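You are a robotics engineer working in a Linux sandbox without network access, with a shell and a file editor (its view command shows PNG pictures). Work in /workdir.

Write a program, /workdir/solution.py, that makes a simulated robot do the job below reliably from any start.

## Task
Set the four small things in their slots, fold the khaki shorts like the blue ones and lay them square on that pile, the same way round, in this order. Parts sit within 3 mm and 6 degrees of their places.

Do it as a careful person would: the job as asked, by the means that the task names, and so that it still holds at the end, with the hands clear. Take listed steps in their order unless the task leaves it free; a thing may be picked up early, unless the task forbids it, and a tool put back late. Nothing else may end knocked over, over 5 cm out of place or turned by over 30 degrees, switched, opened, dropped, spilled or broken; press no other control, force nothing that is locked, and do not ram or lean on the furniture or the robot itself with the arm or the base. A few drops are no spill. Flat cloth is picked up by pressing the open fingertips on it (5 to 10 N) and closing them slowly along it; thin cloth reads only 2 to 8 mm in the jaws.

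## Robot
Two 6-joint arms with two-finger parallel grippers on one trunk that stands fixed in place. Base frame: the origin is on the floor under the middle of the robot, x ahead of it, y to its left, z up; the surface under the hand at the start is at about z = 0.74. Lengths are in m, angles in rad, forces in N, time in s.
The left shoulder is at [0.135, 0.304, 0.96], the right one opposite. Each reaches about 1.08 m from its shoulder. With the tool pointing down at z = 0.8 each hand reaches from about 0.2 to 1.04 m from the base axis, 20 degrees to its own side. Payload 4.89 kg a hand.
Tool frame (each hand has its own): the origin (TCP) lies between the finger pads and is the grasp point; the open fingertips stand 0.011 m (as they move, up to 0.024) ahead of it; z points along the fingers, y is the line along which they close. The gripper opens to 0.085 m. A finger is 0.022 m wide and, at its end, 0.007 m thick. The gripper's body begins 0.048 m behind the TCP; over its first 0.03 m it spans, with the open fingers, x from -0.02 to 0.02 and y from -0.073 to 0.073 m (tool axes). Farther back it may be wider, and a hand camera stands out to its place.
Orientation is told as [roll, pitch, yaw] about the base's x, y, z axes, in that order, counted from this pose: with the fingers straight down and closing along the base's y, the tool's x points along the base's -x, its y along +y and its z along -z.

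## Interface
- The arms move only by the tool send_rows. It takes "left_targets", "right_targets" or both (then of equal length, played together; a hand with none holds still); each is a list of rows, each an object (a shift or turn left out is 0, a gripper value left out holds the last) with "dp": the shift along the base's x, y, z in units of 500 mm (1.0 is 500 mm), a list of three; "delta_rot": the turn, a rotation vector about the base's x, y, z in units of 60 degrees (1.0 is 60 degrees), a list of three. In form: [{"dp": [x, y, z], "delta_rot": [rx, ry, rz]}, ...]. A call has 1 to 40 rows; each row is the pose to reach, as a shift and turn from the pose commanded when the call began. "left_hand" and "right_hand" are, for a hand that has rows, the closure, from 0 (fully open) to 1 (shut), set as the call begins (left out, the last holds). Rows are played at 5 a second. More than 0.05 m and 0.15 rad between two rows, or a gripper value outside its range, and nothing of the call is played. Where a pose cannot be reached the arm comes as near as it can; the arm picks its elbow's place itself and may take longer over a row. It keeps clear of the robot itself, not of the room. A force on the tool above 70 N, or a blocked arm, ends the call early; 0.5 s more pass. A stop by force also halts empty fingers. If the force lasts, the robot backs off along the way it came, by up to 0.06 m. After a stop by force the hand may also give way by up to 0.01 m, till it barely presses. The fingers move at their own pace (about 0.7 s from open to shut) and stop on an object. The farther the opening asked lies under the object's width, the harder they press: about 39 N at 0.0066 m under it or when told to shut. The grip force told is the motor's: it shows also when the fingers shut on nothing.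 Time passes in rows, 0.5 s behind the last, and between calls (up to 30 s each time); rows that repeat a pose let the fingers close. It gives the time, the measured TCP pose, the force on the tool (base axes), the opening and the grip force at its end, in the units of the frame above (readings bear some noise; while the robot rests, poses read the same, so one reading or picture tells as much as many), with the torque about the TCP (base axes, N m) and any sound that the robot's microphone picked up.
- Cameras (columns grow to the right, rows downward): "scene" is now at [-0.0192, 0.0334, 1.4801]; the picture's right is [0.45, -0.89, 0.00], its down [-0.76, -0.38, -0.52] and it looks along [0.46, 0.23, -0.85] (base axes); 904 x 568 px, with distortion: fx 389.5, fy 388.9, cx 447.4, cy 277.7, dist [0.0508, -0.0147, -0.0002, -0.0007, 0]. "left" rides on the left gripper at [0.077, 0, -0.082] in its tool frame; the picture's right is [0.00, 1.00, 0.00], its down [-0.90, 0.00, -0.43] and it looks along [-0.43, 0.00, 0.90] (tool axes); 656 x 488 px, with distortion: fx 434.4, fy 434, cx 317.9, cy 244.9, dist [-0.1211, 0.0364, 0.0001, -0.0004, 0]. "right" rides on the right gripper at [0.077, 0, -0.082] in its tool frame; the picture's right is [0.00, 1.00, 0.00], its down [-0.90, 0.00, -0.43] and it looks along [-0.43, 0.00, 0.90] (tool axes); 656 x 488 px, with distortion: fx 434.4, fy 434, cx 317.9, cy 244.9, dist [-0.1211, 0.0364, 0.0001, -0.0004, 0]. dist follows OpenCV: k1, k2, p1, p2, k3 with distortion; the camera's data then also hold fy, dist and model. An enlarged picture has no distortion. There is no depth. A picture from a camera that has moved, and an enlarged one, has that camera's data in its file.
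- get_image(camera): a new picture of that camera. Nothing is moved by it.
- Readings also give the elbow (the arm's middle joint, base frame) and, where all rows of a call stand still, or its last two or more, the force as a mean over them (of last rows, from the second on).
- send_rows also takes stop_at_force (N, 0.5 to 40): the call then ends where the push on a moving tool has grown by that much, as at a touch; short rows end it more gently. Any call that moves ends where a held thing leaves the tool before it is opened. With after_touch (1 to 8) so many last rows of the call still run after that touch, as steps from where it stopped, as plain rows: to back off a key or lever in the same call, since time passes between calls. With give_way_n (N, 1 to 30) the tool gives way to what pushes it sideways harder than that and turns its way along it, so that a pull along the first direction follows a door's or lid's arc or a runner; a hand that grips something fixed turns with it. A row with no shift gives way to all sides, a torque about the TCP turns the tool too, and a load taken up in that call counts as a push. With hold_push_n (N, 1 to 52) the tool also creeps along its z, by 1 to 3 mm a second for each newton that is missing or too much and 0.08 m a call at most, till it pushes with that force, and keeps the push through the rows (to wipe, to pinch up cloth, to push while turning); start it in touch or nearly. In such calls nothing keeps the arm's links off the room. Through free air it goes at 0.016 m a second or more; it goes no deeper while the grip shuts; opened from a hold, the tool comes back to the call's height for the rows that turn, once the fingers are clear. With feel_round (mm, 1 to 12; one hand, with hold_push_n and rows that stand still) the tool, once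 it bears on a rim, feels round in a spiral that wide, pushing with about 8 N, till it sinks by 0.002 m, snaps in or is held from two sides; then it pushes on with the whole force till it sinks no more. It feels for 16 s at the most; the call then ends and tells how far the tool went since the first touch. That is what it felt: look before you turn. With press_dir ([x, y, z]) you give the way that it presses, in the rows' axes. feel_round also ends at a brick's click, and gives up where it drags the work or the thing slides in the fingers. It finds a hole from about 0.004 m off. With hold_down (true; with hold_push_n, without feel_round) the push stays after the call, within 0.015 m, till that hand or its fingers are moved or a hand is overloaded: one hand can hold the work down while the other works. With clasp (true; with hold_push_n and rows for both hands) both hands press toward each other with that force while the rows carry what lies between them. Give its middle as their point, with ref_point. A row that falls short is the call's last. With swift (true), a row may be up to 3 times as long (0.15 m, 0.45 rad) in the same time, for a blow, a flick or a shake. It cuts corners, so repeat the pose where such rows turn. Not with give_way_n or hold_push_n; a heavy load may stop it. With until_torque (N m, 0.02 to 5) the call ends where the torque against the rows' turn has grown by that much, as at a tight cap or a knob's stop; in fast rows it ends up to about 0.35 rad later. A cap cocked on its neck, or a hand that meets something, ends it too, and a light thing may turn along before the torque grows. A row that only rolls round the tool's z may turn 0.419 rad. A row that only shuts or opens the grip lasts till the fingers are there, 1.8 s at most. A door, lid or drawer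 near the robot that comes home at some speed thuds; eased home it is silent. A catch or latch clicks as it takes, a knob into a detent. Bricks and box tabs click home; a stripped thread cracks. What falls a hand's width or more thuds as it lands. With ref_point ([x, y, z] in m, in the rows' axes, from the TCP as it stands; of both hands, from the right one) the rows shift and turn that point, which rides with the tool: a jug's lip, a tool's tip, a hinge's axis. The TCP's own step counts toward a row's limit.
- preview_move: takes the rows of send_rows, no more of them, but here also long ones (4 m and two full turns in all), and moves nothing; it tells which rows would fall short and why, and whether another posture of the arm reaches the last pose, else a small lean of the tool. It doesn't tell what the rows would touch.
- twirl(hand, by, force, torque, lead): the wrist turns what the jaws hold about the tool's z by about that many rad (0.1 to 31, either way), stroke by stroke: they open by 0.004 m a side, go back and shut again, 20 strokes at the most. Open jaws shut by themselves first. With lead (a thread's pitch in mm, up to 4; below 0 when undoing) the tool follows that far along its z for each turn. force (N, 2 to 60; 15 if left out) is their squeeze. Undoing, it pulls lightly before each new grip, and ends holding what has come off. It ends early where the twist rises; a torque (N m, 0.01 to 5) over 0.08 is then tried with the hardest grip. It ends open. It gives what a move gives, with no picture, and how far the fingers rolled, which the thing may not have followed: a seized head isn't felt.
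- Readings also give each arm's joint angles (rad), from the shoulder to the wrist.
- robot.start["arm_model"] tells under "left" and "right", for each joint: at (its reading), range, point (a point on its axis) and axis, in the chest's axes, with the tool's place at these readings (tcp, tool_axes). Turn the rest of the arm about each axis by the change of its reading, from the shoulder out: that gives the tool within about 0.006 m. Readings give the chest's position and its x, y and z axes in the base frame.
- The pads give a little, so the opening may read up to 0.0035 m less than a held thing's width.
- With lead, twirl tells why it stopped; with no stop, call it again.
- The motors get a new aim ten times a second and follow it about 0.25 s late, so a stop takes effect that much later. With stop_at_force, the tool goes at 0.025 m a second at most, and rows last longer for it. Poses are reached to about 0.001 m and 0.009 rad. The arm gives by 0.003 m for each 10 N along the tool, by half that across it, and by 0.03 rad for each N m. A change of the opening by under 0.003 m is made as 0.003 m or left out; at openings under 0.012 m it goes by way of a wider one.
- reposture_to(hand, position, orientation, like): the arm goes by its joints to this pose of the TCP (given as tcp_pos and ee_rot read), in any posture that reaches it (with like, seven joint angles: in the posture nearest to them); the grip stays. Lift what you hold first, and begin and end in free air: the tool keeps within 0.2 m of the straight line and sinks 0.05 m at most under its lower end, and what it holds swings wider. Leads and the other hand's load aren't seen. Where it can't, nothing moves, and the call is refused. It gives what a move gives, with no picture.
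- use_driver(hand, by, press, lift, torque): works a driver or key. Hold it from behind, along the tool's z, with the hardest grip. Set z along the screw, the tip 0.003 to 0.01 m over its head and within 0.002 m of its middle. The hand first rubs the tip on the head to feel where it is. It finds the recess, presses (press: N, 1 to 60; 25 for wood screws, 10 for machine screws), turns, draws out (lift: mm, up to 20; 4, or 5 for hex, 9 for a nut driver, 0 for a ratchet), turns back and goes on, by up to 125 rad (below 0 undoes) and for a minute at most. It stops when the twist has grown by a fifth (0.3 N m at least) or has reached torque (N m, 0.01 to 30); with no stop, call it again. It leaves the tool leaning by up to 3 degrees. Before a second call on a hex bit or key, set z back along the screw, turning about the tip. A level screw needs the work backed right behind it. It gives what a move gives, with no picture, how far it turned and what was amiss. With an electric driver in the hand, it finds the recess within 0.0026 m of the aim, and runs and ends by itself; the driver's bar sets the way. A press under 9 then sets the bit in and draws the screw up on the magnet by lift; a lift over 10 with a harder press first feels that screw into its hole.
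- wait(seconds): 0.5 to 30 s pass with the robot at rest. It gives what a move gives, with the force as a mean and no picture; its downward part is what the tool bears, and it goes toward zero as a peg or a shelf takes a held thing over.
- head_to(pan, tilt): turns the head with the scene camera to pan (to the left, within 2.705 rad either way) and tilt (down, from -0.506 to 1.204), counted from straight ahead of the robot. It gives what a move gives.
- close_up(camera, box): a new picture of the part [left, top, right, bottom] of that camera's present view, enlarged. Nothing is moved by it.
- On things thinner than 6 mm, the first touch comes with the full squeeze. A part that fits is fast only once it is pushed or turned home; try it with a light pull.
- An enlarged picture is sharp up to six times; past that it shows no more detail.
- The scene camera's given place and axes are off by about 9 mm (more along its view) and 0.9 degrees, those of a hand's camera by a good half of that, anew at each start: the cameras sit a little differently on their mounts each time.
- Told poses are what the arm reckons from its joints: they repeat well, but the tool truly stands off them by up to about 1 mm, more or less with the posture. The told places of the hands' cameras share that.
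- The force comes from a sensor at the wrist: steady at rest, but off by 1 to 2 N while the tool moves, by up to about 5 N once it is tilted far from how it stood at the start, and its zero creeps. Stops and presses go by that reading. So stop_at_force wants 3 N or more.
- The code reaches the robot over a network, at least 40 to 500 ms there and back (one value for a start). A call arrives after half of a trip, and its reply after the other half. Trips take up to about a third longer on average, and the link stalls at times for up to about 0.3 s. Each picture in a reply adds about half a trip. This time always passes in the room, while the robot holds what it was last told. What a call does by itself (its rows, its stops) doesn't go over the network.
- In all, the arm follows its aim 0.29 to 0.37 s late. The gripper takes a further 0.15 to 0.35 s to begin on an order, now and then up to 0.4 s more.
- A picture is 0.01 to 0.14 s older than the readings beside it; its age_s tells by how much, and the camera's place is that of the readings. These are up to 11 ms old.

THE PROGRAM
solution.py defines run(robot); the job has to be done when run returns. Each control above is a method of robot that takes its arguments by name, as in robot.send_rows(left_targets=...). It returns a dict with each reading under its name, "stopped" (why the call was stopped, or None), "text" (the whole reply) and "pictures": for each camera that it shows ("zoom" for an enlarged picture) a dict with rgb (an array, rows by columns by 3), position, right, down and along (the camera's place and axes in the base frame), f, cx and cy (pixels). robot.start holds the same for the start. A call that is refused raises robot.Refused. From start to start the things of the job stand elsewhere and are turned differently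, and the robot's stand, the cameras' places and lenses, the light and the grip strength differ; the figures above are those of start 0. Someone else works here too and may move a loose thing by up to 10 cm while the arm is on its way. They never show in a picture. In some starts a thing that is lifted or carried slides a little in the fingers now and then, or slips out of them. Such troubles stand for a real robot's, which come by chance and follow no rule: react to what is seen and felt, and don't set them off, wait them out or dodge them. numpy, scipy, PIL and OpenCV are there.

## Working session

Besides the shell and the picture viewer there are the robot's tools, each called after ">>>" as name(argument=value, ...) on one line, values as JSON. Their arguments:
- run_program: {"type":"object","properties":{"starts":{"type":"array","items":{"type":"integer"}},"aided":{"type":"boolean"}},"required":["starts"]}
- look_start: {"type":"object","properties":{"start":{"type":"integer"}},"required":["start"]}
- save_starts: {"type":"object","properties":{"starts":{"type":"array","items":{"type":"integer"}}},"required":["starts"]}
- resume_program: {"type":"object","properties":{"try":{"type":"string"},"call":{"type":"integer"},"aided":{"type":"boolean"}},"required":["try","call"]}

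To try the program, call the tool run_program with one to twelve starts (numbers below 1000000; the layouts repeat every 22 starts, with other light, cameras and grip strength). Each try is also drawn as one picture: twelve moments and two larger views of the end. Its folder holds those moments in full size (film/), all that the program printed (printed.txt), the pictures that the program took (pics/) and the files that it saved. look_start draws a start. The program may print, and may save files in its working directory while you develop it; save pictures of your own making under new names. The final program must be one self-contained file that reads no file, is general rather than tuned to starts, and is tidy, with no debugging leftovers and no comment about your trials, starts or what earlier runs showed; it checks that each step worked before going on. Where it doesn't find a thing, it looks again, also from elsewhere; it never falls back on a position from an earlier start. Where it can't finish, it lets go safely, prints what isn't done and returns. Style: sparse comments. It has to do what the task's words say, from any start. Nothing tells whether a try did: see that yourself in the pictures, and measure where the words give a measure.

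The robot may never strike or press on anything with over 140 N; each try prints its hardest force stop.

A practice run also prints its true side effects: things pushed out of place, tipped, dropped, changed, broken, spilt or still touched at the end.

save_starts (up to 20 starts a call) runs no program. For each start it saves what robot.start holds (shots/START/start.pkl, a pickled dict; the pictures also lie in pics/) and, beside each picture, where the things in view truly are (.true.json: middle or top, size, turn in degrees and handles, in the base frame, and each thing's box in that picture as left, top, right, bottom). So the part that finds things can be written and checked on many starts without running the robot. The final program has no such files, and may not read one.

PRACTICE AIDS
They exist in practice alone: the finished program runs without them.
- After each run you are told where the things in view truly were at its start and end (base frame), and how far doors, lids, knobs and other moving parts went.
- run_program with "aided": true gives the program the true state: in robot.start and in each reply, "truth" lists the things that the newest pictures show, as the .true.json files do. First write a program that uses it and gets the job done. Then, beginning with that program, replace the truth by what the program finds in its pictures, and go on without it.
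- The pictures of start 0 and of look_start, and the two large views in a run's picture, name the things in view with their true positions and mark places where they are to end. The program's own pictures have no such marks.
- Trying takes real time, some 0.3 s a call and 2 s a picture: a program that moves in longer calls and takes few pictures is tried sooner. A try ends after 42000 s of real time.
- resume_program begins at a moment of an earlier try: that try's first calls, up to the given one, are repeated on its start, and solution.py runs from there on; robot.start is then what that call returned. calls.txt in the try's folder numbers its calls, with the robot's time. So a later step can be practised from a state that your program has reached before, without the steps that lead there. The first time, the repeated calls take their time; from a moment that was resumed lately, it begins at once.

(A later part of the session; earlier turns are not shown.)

```bash
cd /workdir; cat dev/rp.py dev/vis.py dev/mont.py dev/hs.py dev/sol.py; ls runs/009_start110 runs/009_start110/pics | head -80
```

```text
"""Pictures of a run by the log's phases: rp.py RUN COLS WIDTH 'phase:cam:k,...' starts..."""
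import glob, re, sys, os, cv2, numpy as np
from mont import mont
def pics(run, s):
    d = f"/workdir/runs/{run}_start{s}"
    T = [float(l.split()[1]) for l in open(d + "/calls.txt") if "get_image" in l or "close_up" in l]
    F = [f for f in sorted(glob.glob(d + "/pics/*.png")) if not os.path.basename(f).startswith("000")]
    return list(zip(T, F))
def after(run, s, phase, cam, k=0, nth=0):
    L = [float(m.group(1)) for l in open(f"/workdir/runs/{run}_start{s}/log.txt") for m in [re.match(r"\[([\d.]+)\|\d+\] (.*?) \|", l)] if m and m.group(2).startswith(phase)]
    if not L: return None
    t = L[nth]
    F = [f for tt, f in pics(run, s) if tt >= t - 0.06 and f.endswith(cam + ".png")]
    return F[k] if k < len(F) else None
if __name__ == "__main__":
    run, cols, w, spec = sys.argv[1:5]; out = []
    for s in sys.argv[5:]:
        for q in spec.split(","):
            q = q.split(":"); f = after(run, s, q[0].replace("_", " "), q[1], *map(int, q[2:]))
            out.append(f or np.zeros((488, 656, 3), np.uint8))
    mont(out, "/workdir/pics/m.png", int(cols), int(w))
import json, numpy as np, cv2
def load(path):
    d = json.load(open(path[:-4] + ".json"))
    d = {k: (np.array(v) if isinstance(v, list) else v) for k, v in d.items()}
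    d["rgb"] = cv2.imread(path)[:, :, ::-1].copy()
    return d
def project(p, X):
    X = np.asarray(X, float) - p["position"]
    z = X @ p["along"]; z = np.where(z < 1e-3, 1e-3, z)
    x, y = X @ p["right"] / z, X @ p["down"] / z
    d = p.get("dist")
    if d is not None:
        r2 = np.minimum(x * x + y * y, 2.5)
        k = 1 + d[0] * r2 + d[1] * r2 ** 2 + d[4] * r2 ** 3
        x, y = x * k + 2 * d[2] * x * y + d[3] * (r2 + 2 * x * x), y * k + d[2] * (r2 + 2 * y * y) + 2 * d[3] * x * y
    return np.stack([p["f"] * x + p["cx"], p.get("fy", p["f"]) * y + p["cy"]], -1)
def ortho(p, x0, x1, y0, y1, z, res=0.001):
    xs = np.arange(x1, x0, -res); ys = np.arange(y1, y0, -res)
    X = np.stack(np.broadcast_arrays(xs[:, None], ys[None, :], z), -1)
    uv = project(p, X).astype(np.float32)
    return cv2.remap(p["rgb"], uv[..., 0], uv[..., 1], cv2.INTER_LINEAR)
def grid(im, x1, y1, res, step=0.05):
    im = im.copy()
    for k in range(int(im.shape[0] * res / step) + 1):
        r = int(round(k * step / res)); cv2.line(im, (0, r), (8, r), (0, 255, 0)); cv2.putText(im, f"{x1 - k * step:.2f}", (10, r + 4), 0, 0.4, (0, 255, 0))
    for k in range(int(im.shape[1] * res / step) + 1):
        c = int(round(k * step / res)); cv2.line(im, (c, 0), (c, 8), (0, 255, 0)); cv2.putText(im, f"{y1 - k * step:.2f}", (c - 14, 20), 0, 0.4, (0, 255, 0))
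    return im
import sys, cv2, numpy as np, os
def mont(files, out, cols=2, w=800):
    ims = []
    for f in files:
        im = cv2.imread(f) if isinstance(f, str) else f
        im = cv2.resize(im, (w, int(im.shape[0] * w / im.shape[1])), interpolation=cv2.INTER_AREA)
        if isinstance(f, str):
            cv2.putText(im, "/".join(f.split("/")[-3::2])[:-4], (5, 18), 0, 0.55, (0, 255, 0), 1, cv2.LINE_AA)
        ims.append(im)
    rows = []
    for i in range(0, len(ims), cols):
        r = ims[i:i + cols]
        H = max(x.shape[0] for x in r)
        r = [np.pad(x, ((0, H - x.shape[0]), (0, 0), (0, 0))) for x in r]
        r += [np.zeros_like(r[0])] * (cols - len(r))
        rows.append(np.hstack(r))
    cv2.imwrite(out, np.vstack(rows))
if __name__ == "__main__":
    mont(sys.argv[3:], "/workdir/pics/m.png", int(sys.argv[1]), int(sys.argv[2]))
"""Harness: Shorts on the surrogate.  run(layout, par, first, last, **overrides)"""
import os, subprocess, pickle, sys, io, traceback
os.environ["OMP_NUM_THREADS"] = os.environ["OPENBLAS_NUM_THREADS"] = "1"
subprocess.run("OUT=dev/sol.py python3 build.py m_none", shell=True, cwd="/workdir")
import numpy as np, cv2
cv2.setNumThreads(1)
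from sim import Sim, sheet, HEAPR
from xs import PARS, score, txt, par
import sol
from sol import *
sol.PEEK[0] = False

def fresh(layout, k, seed=0):
    s = Sim(layout, seed, **PARS[k], res=(10, 12, 7)); bx, by = s.board
    b = Bot(s); kit = Kit(b); kit.caddy = np.array([bx + .078, by, 0]); kit.edge = -.272
    sh = Shorts(b, kit); s.calm = 40
    s.c.flat((bx - .15, by + .45), 0); s.c.v[:] = 0
    b.move({h: parked(h) for h in HANDS}, grip={h: 0.085 for h in HANDS}, **FAST)
    b.call("head_to", pan=0, tilt=.35)
    sh.pile = np.array(s.pile)
    return sh

def held(sh, h="left", uv=None):
    s, b = sh.bot.robot, sh.bot
    uv = uv or (s.rng.uniform(-.06, .06), s.rng.uniform(.08, .2))
    s.c.flat((s.board[0] - .15, s.board[1] + .45), 0)
    if h == "right": s.c.flat((.5, -.25), 0, .8)
    s.attach(h, uv, aim(0)); s.calm = 0; b.call("wait", seconds=.2); b.pose[h] = b.measured(h)
    return h

def top(s, label, span=.7, size=260, at=None):
    return s.view(at=at, span=span, size=size, label=label)
def side(s, label, span=1., size=260, az=np.pi, el=.3):
    return s.view(span=span, size=size, label=label, az=az, el=el)

def save(sh, stage, key, *extra): pickle.dump((sh, extra), open(f"/tmp/st/{stage}_{key}.pkl", "wb"))
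def load(stage, key):
    sh, extra = pickle.load(open(f"/tmp/st/{stage}_{key}.pkl", "rb")); sh.bot.robot.short = []
    return (sh, *extra)
def logto(key):
    sol.LOG[:] = open(f"/tmp/st/log_{key}.txt", "w"), open("/dev/null", "w")
"""Seats four small parts in their caddy, then folds the khaki shorts and lays them on the blue pile."""
from itertools import product

import cv2
import numpy as np
from scipy.ndimage import label
from scipy.optimize import least_squares
from scipy.spatial.transform import Rotation as Rot

HANDS = ("left", "right")
SIDE = {"left": 1, "right": -1}
OTHER = {"left": "right", "right": "left"}
SHOULDER = {"left": np.array([0.06, 0.42, 0.96]), "right": np.array([0.06, -0.42, 0.96])}
DOWN = np.diag([-1.0, 1.0, -1.0])
UP = np.array([0.0, 0.0, 1.0])
LENS = np.array([0.077, 0, -0.082])
LENS_AXES = np.array([[0, -0.902, -0.431], [1, 0, 0], [0, -0.431, 0.902]])
FAST = dict(step=0.12, swing=0.36)
TABLE = 0.74


class Trouble(Exception):
    pass


# ---------------------------------------------------------------- geometry

def unit(v):
    return np.asarray(v) / np.linalg.norm(v)


def rot2(a):
    return np.array([[np.cos(a), -np.sin(a)], [np.sin(a), np.cos(a)]])


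def heading(v):
    return np.arctan2(v[1], v[0])


def at(xy, z):
    return np.array([xy[0], xy[1], z])


def turn(v):
    return Rot.from_rotvec(v).as_matrix()


def spin(a):
    return turn([0, 0, a])


def rotvec(R):
    return Rot.from_matrix(R).as_rotvec()


def angle(Ra, Rb):
    return np.linalg.norm(rotvec(Rb @ Ra.T))


def blend(Ra, Rb, s):
    return turn(rotvec(Rb @ Ra.T) * s) @ Ra


def aim(azimuth, tilt=0.0, roll=0.0):
    """Tool axes with the fingers tilted from straight down toward an azimuth."""
    return spin(azimuth) @ turn([0, -tilt, 0]) @ DOWN @ spin(roll)


def fingertip(width):
    return np.interp(width, [0.02, 0.043, 0.06, 0.075, 0.085], [0.025, 0.0235, 0.0205, 0.016, 0.012])


def closure(width):
    return float(np.clip(1 - width / 0.085, 0, 1))


def posture(h, p, R):
    """The arm's stretch (0.817 at most), azimuth and last joint's angle at a pose."""
    w = np.asarray(p) - 0.242 * R[:, 2] - SHOULDER[h]
    azimuth = heading(w) + SIDE[h] * np.arcsin(min(1, 0.134 / np.hypot(w[0], w[1])))
    axis = unit(np.cross(R[:, 2], [-np.sin(azimuth), np.cos(azimuth), 1e-6]))
    w = w - 0.1 * axis
    return np.hypot(w[:2] @ rot2(azimuth)[:, 0], w[2]), azimuth, np.arctan2(np.cross(axis, R[:, 0]) @ R[:, 2], -axis @ R[:, 0])


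def outward(azimuth, a):
    return turn(a * np.array([np.sin(azimuth), -np.cos(azimuth), 0]))


def leaned(h, p, R):
    """R, leaned outward as far as the arm needs to reach p."""
    azimuth = posture(h, p, R)[1]
    return min((outward(azimuth, a) @ R for a in np.arange(0, 1.5, 0.04)), key=lambda Q: max(0.8, posture(h, p, Q)[0]))


def pitched(h, p, R):
    """R, turned about the line along which the jaws close as far as the arm needs to reach p."""
    return min((R @ turn([0, a, 0]) for a in sorted(np.arange(-0.8, 0.81, 0.04), key=abs)), key=lambda Q: max(0.8, posture(h, p, Q)[0]))


def nearest(h, p, R, limit=0.803):
    """The pose, leaned and then drawn in toward the shoulder till the arm reaches it."""
    Q = leaned(h, p, R)
    while posture(h, p, Q)[0] > limit:
        p = p - 0.002 * unit(at(p - SHOULDER[h], 0))
    return p, Q


def reaches(h, p, R):
    stretch, _, wrist = posture(h, p, R)
    return 0.2 < stretch <= 0.803 and abs(wrist) < 2.8


def eye(h, target, distance, swivel=0.0, slant=0.44):
    """A pose from which the hand's camera looks at a point."""
    azimuth = heading(target - SHOULDER[h])
    poses = []
    for a in np.arange(0, 1.2, 0.04):
        R = outward(azimuth, a) @ aim(azimuth + swivel, slant - 0.44)
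        poses.append((target - R @ (LENS + distance * LENS_AXES[:, 2]), R))
    return min(poses, key=lambda pose: max(0.79, posture(h, *pose)[0]))


def parked(h):
    return np.array([0.42, 0.6 * SIDE[h], 1.13]), aim(0.3 * SIDE[h])


# ---------------------------------------------------------------- the robot

class Bot:
    def __init__(self, robot):
        self.robot = robot
        self.state = dict(robot.start)
        self.pose = {h: self.measured(h) for h in HANDS}
        self.mount = {camera: np.zeros(6) for camera in HANDS + ("scene",)}

    def measured(self, h):
        return np.array(self.state[h + "_tcp_pos"], float), Rot.from_euler("xyz", self.state[h + "_ee_rot"]).as_matrix() @ DOWN

    def width(self, h):
        return self.state[h + "_width"]

    def call(self, name, **args):
        self.state.update(getattr(self.robot, name)(**args))
        return self.state

    def look(self, camera):
        view = View(self.call("get_image", camera=camera)["pictures"][camera], self.mount[camera])
        if camera in HANDS:
            view.hidden = jaws(view, self.width(camera))
        trace(self, "pic", camera)  # dev
        return view

    def rows(self, h, start, goal, step, swing, least=1):
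        """Poses from start to goal; a long roll goes the way that the last joint allows."""
        (p, R), (q, Q) = start, goal
        a, b = posture(h, p, R)[2], posture(h, q, Q)[2]
        if abs(b - a) < 2.5:
            a = b = 0
        R, Q = R @ spin(a), Q @ spin(b)
        n = int(max(least, np.ceil(max(np.linalg.norm(q - p) / step, (angle(R, Q) + abs(b - a)) / swing) - 1e-6)))
        return [(p + (q - p) * s, blend(R, Q, s) @ spin(-a - (b - a) * s)) for s in np.arange(1, n + 1) / n]

    def move(self, *stops, step=0.045, swing=0.14, rows=1, rest=0, grip=None, **options):
        """Takes the hands through the stops, each a dict of poses. Returns why it was stopped, if it was."""
        paths = {h: [self.pose[h]] for h in HANDS if h in stops[0]}
        for stop in stops:
            legs = lambda n: {h: self.rows(h, paths[h][-1], stop[h], step, swing, n) for h in paths}
            for h, leg in legs(max(map(len, legs(stop.get("rows", rows)).values()))).items():
                paths[h] += leg
        return self.play({h: path[1:] + path[-1:] * rest for h, path in paths.items()}, grip, **options)

    def row(self, h, p, R):
        p0, R0 = self.pose[h]
        return {"dp": ((p - p0) / 0.5).tolist(), "delta_rot": (rotvec(R @ R0.T) / (np.pi / 3)).tolist()}

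    def clear(self, h, p, R):
        """Whether the arm gets to a pose without meeting the robot itself."""
        row = self.row(h, p, R @ spin(posture(h, p, R)[2]))
        return "would meet" not in self.robot.preview_move(**{h + "_targets": [row]})["text"]

    def play(self, paths, grip=None, **options):
        while all(paths.values()):
            count = min(next((i for i, (_, R) in enumerate(path[:40]) if angle(self.pose[h][1], R) > 2.8), 40) for h, path in paths.items())
            args = {h + "_hand": closure(width) for h, width in (grip or {}).items()}
            for h, path in paths.items():
                args[h + "_targets"] = [self.row(h, *pose) for pose in path[:count]]
                if any(np.linalg.norm(p - q) > 0.049 or angle(Q, R) > 0.147 for (q, Q), (p, R) in zip([self.pose[h]] + path, path[:count])):
                    args["swift"] = True
            stopped = self.call("send_rows", **args, **options)["stopped"]
            for h, path in paths.items():
                goal, got = path[:count][-1], self.measured(h)
                astray = np.linalg.norm(goal[0] - got[0]) > 0.008 or angle(goal[1], got[1]) > 0.08
                self.pose[h] = got if stopped or astray or "hold_push_n" in options else goal
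                if astray and not stopped and not options: trace(self, "ASTRAY", h, goal[0], angle(goal[1], got[1]))  # dev
            if stopped:
                if "stop_at_force" not in options: trace(self, "STOPPED")  # dev
                return stopped
            paths, grip = {h: path[count:] for h, path in paths.items()}, None
        return None

    def go(self, h, *poses, grip=None, **options):
        return self.move(*({h: pose} for pose in poses), grip=None if grip is None else {h: grip}, **options)

    def shifted(self, h, by):
        return self.pose[h][0] + by, self.pose[h][1]

    def jaw(self, h, width, **options):
        return self.go(h, self.pose[h], grip=width, rows=3, **options)


# ---------------------------------------------------------------- pictures

class View:
    """A picture with its camera; mount is the camera's own error (shift, rotation vector)."""

    def __init__(self, pic, mount=np.zeros(6)):
        self.rgb = np.ascontiguousarray(pic["rgb"])
        self.K = np.array([[pic["f"], 0, pic["cx"]], [0, pic.get("fy", pic["f"]), pic["cy"]], [0, 0, 1.0]])
        self.dist = np.array(pic.get("dist", np.zeros(5)), float)
        self.told = np.array(pic["position"], float), Rot.from_matrix(np.c_[pic["right"], pic["down"], pic["along"]]).as_matrix()
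        self.hidden = np.zeros(self.rgb.shape[:2], bool)
        self.seat(mount)

    def seat(self, mount):
        self.pos, self.R = self.told[0] + self.told[1] @ mount[:3], self.told[1] @ turn(mount[3:])
        return self

    def project(self, X):
        V = (np.asarray(X, float) - self.pos) @ self.R
        xy = V[..., :2] / np.maximum(V[..., 2:], 1e-3)
        r2 = np.minimum((xy ** 2).sum(-1, keepdims=True), 2.5)
        return xy * (1 + self.dist[0] * r2 + self.dist[1] * r2 ** 2) * self.K.diagonal()[:2] + self.K[:2, 2]

    def sights(self, px):
        xy = cv2.undistortPoints(np.asarray(px, float).reshape(-1, 1, 2), self.K, self.dist)[:, 0]
        d = np.c_[xy, np.ones(len(xy))]
        return d / np.linalg.norm(d, axis=1, keepdims=True)

    def rays(self, px):
        return self.sights(px) @ self.R.T

    def plane(self, px, z):
        d = self.rays(px)
        return self.pos + d * ((z - self.pos[2]) / d[:, 2])[:, None]

    def sample(self, X, image=None):
        uv = self.project(X).astype(np.float32)
< truncated lines 358-1127 >
... the upper one lets go at the bottom."""
        b, lower = self.bot, OTHER[upper]
        length = min(0.42, 0.9 * np.linalg.norm(b.pose[upper][0] - b.pose[lower][0]))
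        self.wheel(upper, lower, 2.9, length, TOP - length / 2 * np.array([0, 0.24 * SIDE[lower], 0.97]), {upper: level(upper, TOP, 0, 0.9)[1], lower: level(lower, TOP, 1.57)[1]})
        away = b.shifted(upper, [0, 0.05 * SIDE[upper], 0] - 0.14 * b.pose[upper][1][:, 2])
        b.move({upper: b.pose[upper], "rows": 4}, {upper: away, "rows": 3}, {upper: beside(upper)}, grip={upper: 0.085}, **FAST)
        trace(b, "swapped", lower)  # dev
        self.check(lower)

    def spread(self, upper):
        """Holds the cloth out between the hands. Returns None if it hangs evenly from both hems, else the hand to keep it."""
        b, lower = self.bot, OTHER[upper]
        length = np.linalg.norm(b.pose[upper][0] - b.pose[lower][0])
        self.wheel(upper, lower, np.pi / 2, min(0.62, length - 0.025), np.array([0.58, 0, 1.55]), {h: aim(0, 0.9, 1.57 * SIDE[h]) for h in HANDS})
        self.check(upper)
        mask, X = self.silhouette(0.58)
        if mask.sum() < 100:
            raise Trouble("no cloth hangs from the hands")
        P = X[mask]
        bottom = P[P[:, 2] < P[:, 2].min() + 0.07, 1]
        trace(b, "spread", length, np.ptp(bottom), bottom.mean(), 1.55 - P[:, 2].min())  # dev
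        if np.ptp(bottom) > 0.27 and abs(bottom.mean()) < 0.075:
            self.drop = np.clip(1.55 - P[P[:, 2] < P[:, 2].min() + 0.07, 2].mean() + 0.03, 0.41, 0.46)
            return None
        return "right" if bottom.mean() > 0 else "left"

    def take_hems(self, holder):
        """Goes from lowest corner to lowest corner till each hand has the outer corner of a hem."""
        b = self.bot
        self.hoist(holder)
        for attempt in range(7):
            self.take_tip(OTHER[holder])
            if attempt in (0, 3) or np.linalg.norm(b.pose["left"][0] - b.pose["right"][0]) < 0.58:
                self.swap(holder)
                holder = OTHER[holder]
                continue
            holder = self.spread(holder)
            if holder is None:
                return
            other = OTHER[holder]
            b.move({holder: level(holder, TOP + [0, 0.05 * SIDE[holder], 0], 1.57), other: level(other, [0.58, 0.25 * SIDE[other], 1.25], 0, 0.9)}, rows=10, **FAST)
            self.let_go(other, width=0.085)
            b.move({holder: level(holder, TOP, 1.57), other: beside(other)}, rows=7, **FAST)
        raise Trouble("the hems weren't found")

    # -- on the bench

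    def lay_out(self):
        """Drags the shorts out flat beside the board, the waistband toward the robot."""
        b = self.bot
        x, y = max(self.front + 0.07, min(0.54, 0.62 - 0.8 * self.middle[1])), self.middle[1] + 0.41
        start, span = max(x - 0.19, self.front + 0.015), b.pose["left"][0][1] - b.pose["right"][0][1]

        def both(height):
            lying = self.drop - height
            tilt = np.interp(lying, [0, 0.17], [0.25, 1.0])
            axes = {"left": aim(0, tilt, 1.2), "right": aim(0.5 * tilt, tilt, 0.5 * tilt - 1.57)}
            poses = {}
            for h in HANDS:
                p = np.array([np.interp(lying, [0, 0.17, 0.24, 0.38], [start, x + 0.225, x + 0.31, x + 0.37]), y + SIDE[h] * (span - np.interp(height, [0.06, 0.2], [0.04, 0])) / 2, TABLE + height])
                while not reaches(h, p, leaned(h, p, axes[h])):
                    p[0] -= 0.008
                poses[h] = p, leaned(h, p, axes[h])
            return poses
        b.move({**both(self.drop + 0.06), "rows": 14}, rest=3, **FAST)
        b.move(*map(both, np.linspace(self.drop, 0.06, 12)), step=0.04)
        self.let_go(*HANDS, width=0.06, rise=0.08)
        b.go("right", (at([0.45, y - 0.5], 1.05), aim(0.6, 0.6)), **FAST)
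        self.last = np.array([x + 0.07, y])
        trace(b, "laid")  # dev

    def halve(self):
        """Lays the waistband's left end on its right one. Returns the doubled band's folded end and open end."""
        b, h = self.bot, "left"
        patch = self.cloth(self.overhead(h, self.last, 0.48, [-heading(self.last - SHOULDER[h][:2])]), TABLE + 0.002, TABLE + 0.005)
        left, right, error = patch.waistband(0) if patch.area > 0.05 else (None, None, 1)
        trace(b, "waistband", left, right, error, patch.area)  # dev
        if left is None or right is None or error > 0.014 or not 0.33 < np.linalg.norm(right - left) < 0.4:
            raise Trouble("the waistband doesn't lie flat")
        u = unit(right - left)
        v = across(u)
        F = FOLD
        start, end = left + (F["bite"] - 0.022) * u + F["v"] * v, right - (F["bite"] - 0.022 + F["short"]) * u + (F["v"] + F["back"]) * v
        grip = lambda s: turn(at(v, 0) * F["tilt"] * s) @ aim(heading(v))
        self.pinch(h, start, grip(0), 0.044)
        self.check(h)
        radius = np.linalg.norm(end - start) / 2
        arc = lambda t: at(start + (end - start) * (1 - np.cos(t)) / 2 + F["bulge"] * radius * np.sin(t) * v, TABLE + 0.029 + F["high"] * radius * np.sin(t) + F["end"] * t / np.pi)
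        b.go(h, *((arc(np.pi * s), grip(s)) for s in np.arange(1, 17) / 16))
        trace(b, "halved"); peek(b, h)  # dev
        self.check(h)
        self.let_go(h, width=0.03)
        middle = (left + right) / 2
        patch = self.cloth(self.overhead(h, middle + 0.1 * v + 0.09 * u, 0.38, [heading(v) - heading(middle - SHOULDER[h][:2])]), TABLE + 0.003, TABLE + 0.008)
        ends = [patch.corner(middle, u, v), patch.corner(right, -u, v)] if patch.area > 0.02 else [None]
        trace(b, "doubled", *ends, middle, right)  # dev
        if any(end is None for end in ends) or not 0.15 < np.linalg.norm(ends[1] - ends[0]) < 0.22:
            raise Trouble("the waistband isn't folded in half")
        return ends

    def take_band(self, fold, ends):
        """Pinches both ends of the doubled waistband and lifts the shorts. Returns how far apart the hands are."""
        b = self.bot
        u = unit(ends - fold)
        v = across(u)
        b.go("left", nearest("left", at(fold - 0.1 * u, 1.0), aim(heading(v), 0, 1.57)), **FAST)
        for h, xy in (("right", ends - 0.02 * u + 0.015 * v), ("left", fold + 0.018 * u + 0.015 * v)):
            self.pinch(h, xy, pitched(h, at(xy, 0.83), aim(heading(v), 0.15, 1.57 * SIDE[h])), 0.048)
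            self.check(h)
            b.go(h, b.shifted(h, 0.01 * UP))
        apart = np.linalg.norm(b.pose["left"][0] - b.pose["right"][0])
        x, y = min(fold[0] + 0.1, 0.62), min(fold[1], 0.36)
        b.move(self.band(at((fold + [x + 0.1, y]) / 2, 1.05), heading(v) / 2, apart), self.band(np.array([x, y, 1.29]), 0, apart), step=0.04)
        b.move(self.band(np.array([x, y, 1.29]), 0, min(apart + 0.02, 0.165)), step=0.002, stop_at_force=4)
        trace(b, "hanging", apart); peek(b, "scene")  # dev
        self.check(*HANDS)
        return np.linalg.norm(b.pose["left"][0] - b.pose["right"][0])

    def band(self, p, yaw, apart, tilt=0.0):
        """Poses of both hands with the doubled waistband, the left one at p."""
        return {h: nearest(h, p - at(rot2(yaw)[:, 1], 0) * apart * (h == "right"), aim(yaw, tilt, 1.57 * SIDE[h])) for h in HANDS}

    def fold(self, apart):
        """Lays the legs down, then the waist back over them."""
        b = self.bot
        corner, yaw = self.middle + [0.315, 0.375], -0.785
        if np.linalg.norm(corner + rot2(yaw) @ [-0.11, -0.17] - SHOULDER["right"][:2]) > SITE[0]:
            corner, yaw = np.array([max(0.5, self.front + 0.035), self.middle[1] - 0.135]), 0.0
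        stop = lambda x, z, tilt=0.0: self.band(at(corner + rot2(yaw) @ [x, -0.018], TABLE + z), yaw, apart, tilt)
        b.move({**stop(0.28, 0.53), "rows": 14}, rest=3, **FAST)
        trace(b, "over site", corner, yaw); peek(b, "scene")  # dev
        b.move(*(stop(*way) for way in SLAY), step=0.035)
        self.check(*HANDS)
        self.let_go(*HANDS)
        b.go("right", b.shifted("right", [-0.05, -0.1, 0.15]), parked("right"), grip=0.085, **FAST)
        self.last = corner + rot2(yaw) @ [0.136, -0.15]
        return yaw

    def pack(self, yaw, low, high):
        """Outline, place and faults of the folded shorts."""
        patch = self.cloth(self.overhead("left", self.last, 0.46), low, high)
        if patch.area < 0.03:
            raise Trouble("the folded shorts weren't seen")
        place, error = patch.fit([yaw])
        xy = patch.local(place)
        size = np.ptp(xy, axis=0) - np.ptp(FOLDED, axis=0)
        out = polygon_distance(xy, FOLDED)
        trace(self.bot, "pack", place, error, size, out.max(), out.min(), patch.area, patch.whole)  # dev
        return patch, place, max(abs(size).max(), out.max(), -0.6 * out.min())

    def carry(self, patch, place):
        """Draws the folded shorts by their thickest corner onto the pile; the board is crossed in the air."""
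        b, h = self.bot, "left"
        first, last = (rot2(yaw + DIAGONAL)[:, 0] for yaw in (place[2], self.pile[2]))
        corner = place[:2] + rot2(place[2]) @ FOLDED[0]
        corner += ((patch.points - corner) @ first).max() * first
        goal = self.pile[:2] + rot2(self.pile[2]) @ FOLDED[0] - PULL[0] * last

        def pose(xy, z, ahead, tilt=0.6):
            tilt *= np.clip((1.04 - np.linalg.norm(xy - SHOULDER[h][:2])) / 0.1, 0.15, 1)
            return nearest(h, at(xy, z), aim(heading(-ahead), tilt, -1.57), 0.811)
        xy = corner - 0.02 * first
        self.pinch(h, xy, pitched(h, at(xy, 0.83), aim(heading(-first), 0.2, -1.57)), 0.06, TABLE + 0.005)
        self.check(h)
        xy, low = b.pose[h][0][:2], PILE_TOP + PULL[1]
        if place[1] > self.middle[1] and np.linalg.norm(goal - xy) > 0.5:
            knots = np.array([xy - 0.24 * first, xy + 0.01 * first, goal - 0.46 * last, goal - 0.24 * last])
            path = []
            for t in np.arange(1, 25) / 24:
                ahead = unit(np.array([(1 - t) ** 2, 2 * t * (1 - t), t ** 2]) @ np.diff(knots, axis=0))
                axle = np.array([(1 - t) ** 3, 3 * t * (1 - t) ** 2, 3 * t ** 2 * (1 - t), t ** 3]) @ knots
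                path.append(pose(axle + 0.24 * ahead, np.interp(t, [0, 0.15, 0.7, 1], [0.775, low, low, PILE_TOP + 0.04]), ahead))
        else:
            b.go(h, pose(xy - 0.04 * first, 0.95, first, 0.3), pose(xy - 0.12 * first, 1.2, first, 0.2), step=0.035)
            trace(b, "pack up"); peek(b, "scene")  # dev
            b.go(h, pose(goal - 0.85 * last, 1.19, last, 0.2), rows=14, rest=3, **FAST)
            backs = np.arange(0.8, -0.01, -0.04)
            path = [pose(goal - a * last, np.interp(a, [0, 0.1, 0.4, 0.52, 0.68, 0.85], [PILE_TOP + 0.04, low, low, 0.89, 1.0, 1.19]), last, min(0.6, 1 - a)) for a in backs]
        b.go(h, *path, step=0.04)
        trace(b, "drawn", goal); peek(b, h)  # dev
        self.check(h)
        self.let_go(h, width=0.035, rise=0.03)
        self.last = self.pile[:2]

    def neat(self, slack):
        patch, place, fault = self.pack(self.pile[2], PILE_TOP + 0.002, PILE_TOP + 0.012)
        xy = patch.local(self.pile)
        edges = np.r_[xy.min(0) - FOLDED.min(0), xy.max(0) - FOLDED.max(0)]
        trace(self.bot, "edges", edges, place - self.pile)  # dev
        return fault < slack and abs(edges).max() < slack and abs(place[2] - self.pile[2]) < 5 * slack

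    def put_down(self):
        """Lets go of what the hands hold, low over the free part of the bench."""
        b = self.bot
        for h in ("right", "left"):
            if self.holds(h) and not self.holds(OTHER[h]) and b.pose[h][0][2] > 0.95:
                spot = np.array([max(0.5, self.front + 0.15), self.middle[1] + (0.45 if h == "left" else -0.27)])
                b.go(h, nearest(h, at(spot, b.pose[h][0][2]), b.pose[h][1]), nearest(h, at(spot, 0.9), aim(0, 0.6, SIDE[h])), step=0.04)
                self.last = spot
            self.let_go(h, width=0.085, rise=0.05)
            b.go(h, parked(h), **FAST)

    def attempt(self, slack):
        holder = next((h for h in HANDS if self.holds(h)), None)
        if holder and self.holds(OTHER[holder]):
            self.let_go(OTHER[holder], width=0.085, rise=0.05)
        self.take_hems(holder or self.pick_up())
        self.lay_out()
        yaw = self.fold(self.take_band(*self.halve()))
        patch, place, fault = self.pack(yaw, TABLE + 0.004, TABLE + 0.014)
        if fault > slack + 0.012:
            raise Trouble("the fold came out untidy")
        self.carry(patch, place)
        if not self.neat(slack):
            raise Trouble("the shorts don't lie neatly on the pile")


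FOLD = dict(bite=0.025, v=0.03, short=0.012, back=-0.004, tilt=0.6, bulge=0.51, high=0.6, end=0.012)
SITE = [1.01]
SLAY = [(0.26, 0.465), (0.165, 0.43), (0.05, 0.375), (-0.04, 0.315, -0.15), (-0.11, 0.26, -0.3), (0, 0.255), (0.11, 0.21), (0.195, 0.125), (0.24, 0.045)]
PULL = [0.025, 0.07]


def run(robot):
    pass


import json, os, time, traceback
LOG = [None]; T0 = time.time()
def trace(b, *a):
    if LOG[0] is None: return
    s = b.state; r = lambda v, n=3: np.round(v, n).tolist()
    f = lambda v: r(v, 4) if isinstance(v, (np.ndarray, float, np.floating)) else v
    if a[0] == "pic":
        LOG[1].write(json.dumps(dict(t=s["clock"], cam=a[1], mount=b.mount[a[1]].tolist(), truth=s.get("truth"), **{k: s[k] for k in s if k.endswith(("_tcp_pos", "_ee_rot", "_width", "_force"))})) + "\n"); LOG[1].flush(); return
    print(f"[{s['clock']:.1f}|{time.time() - T0:.0f}]", *map(f, a), "| L", r(s["left_tcp_pos"]), r(s["left_force"], 1), s["left_width"], "R", r(s["right_tcp_pos"]), r(s["right_force"], 1), s["right_width"], (s["stopped"] or "")[:90], file=LOG[0], flush=True)
def dev_open():
    LOG[:] = open("log.txt", "w"), open("pics.jsonl", "w")
def dev_start():
    return int(os.getcwd().split("start")[-1])
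PEEK = [True]
def peek(b, cam):
    if PEEK[0]: b.look(cam)
runs/009_start110:
calls.txt
film
film.png
log.txt
pics
printed.txt
solution.py

runs/009_start110/pics:
000_left.json
000_left.png
000_right.json
000_right.png
000_scene.json
000_scene.png
003_left.json
003_left.png
006_left.json
006_left.png
011_scene.json
011_scene.png
013_right.json
013_right.png
014_scene.json
014_scene.png
015_right.json
015_right.png
022_scene.json
022_scene.png
024_left.json
024_left.png
025_scene.json
025_scene.png
026_left.json
026_left.png
029_scene.json
029_scene.png
031_left.json
031_left.png
032_scene.json
032_scene.png
033_left.json
033_left.png
038_scene.json
038_scene.png
042_scene.json
042_scene.png
047_scene.json
047_scene.png
048_left.json
048_left.png
052_left.json
052_left.png
055_left.json
055_left.png
057_left.json
057_left.png
061_left.json
061_left.png
062_scene.json
062_scene.png
068_right.json
068_right.png
071_right.json
071_right.png
073_right.json
073_right.png
074_left.json
074_left.png
079_left.json
079_left.png
080_scene.json
080_scene.png
086_right.json
086_right.png
088_right.json
088_right.png
090_right.json
090_right.png
```

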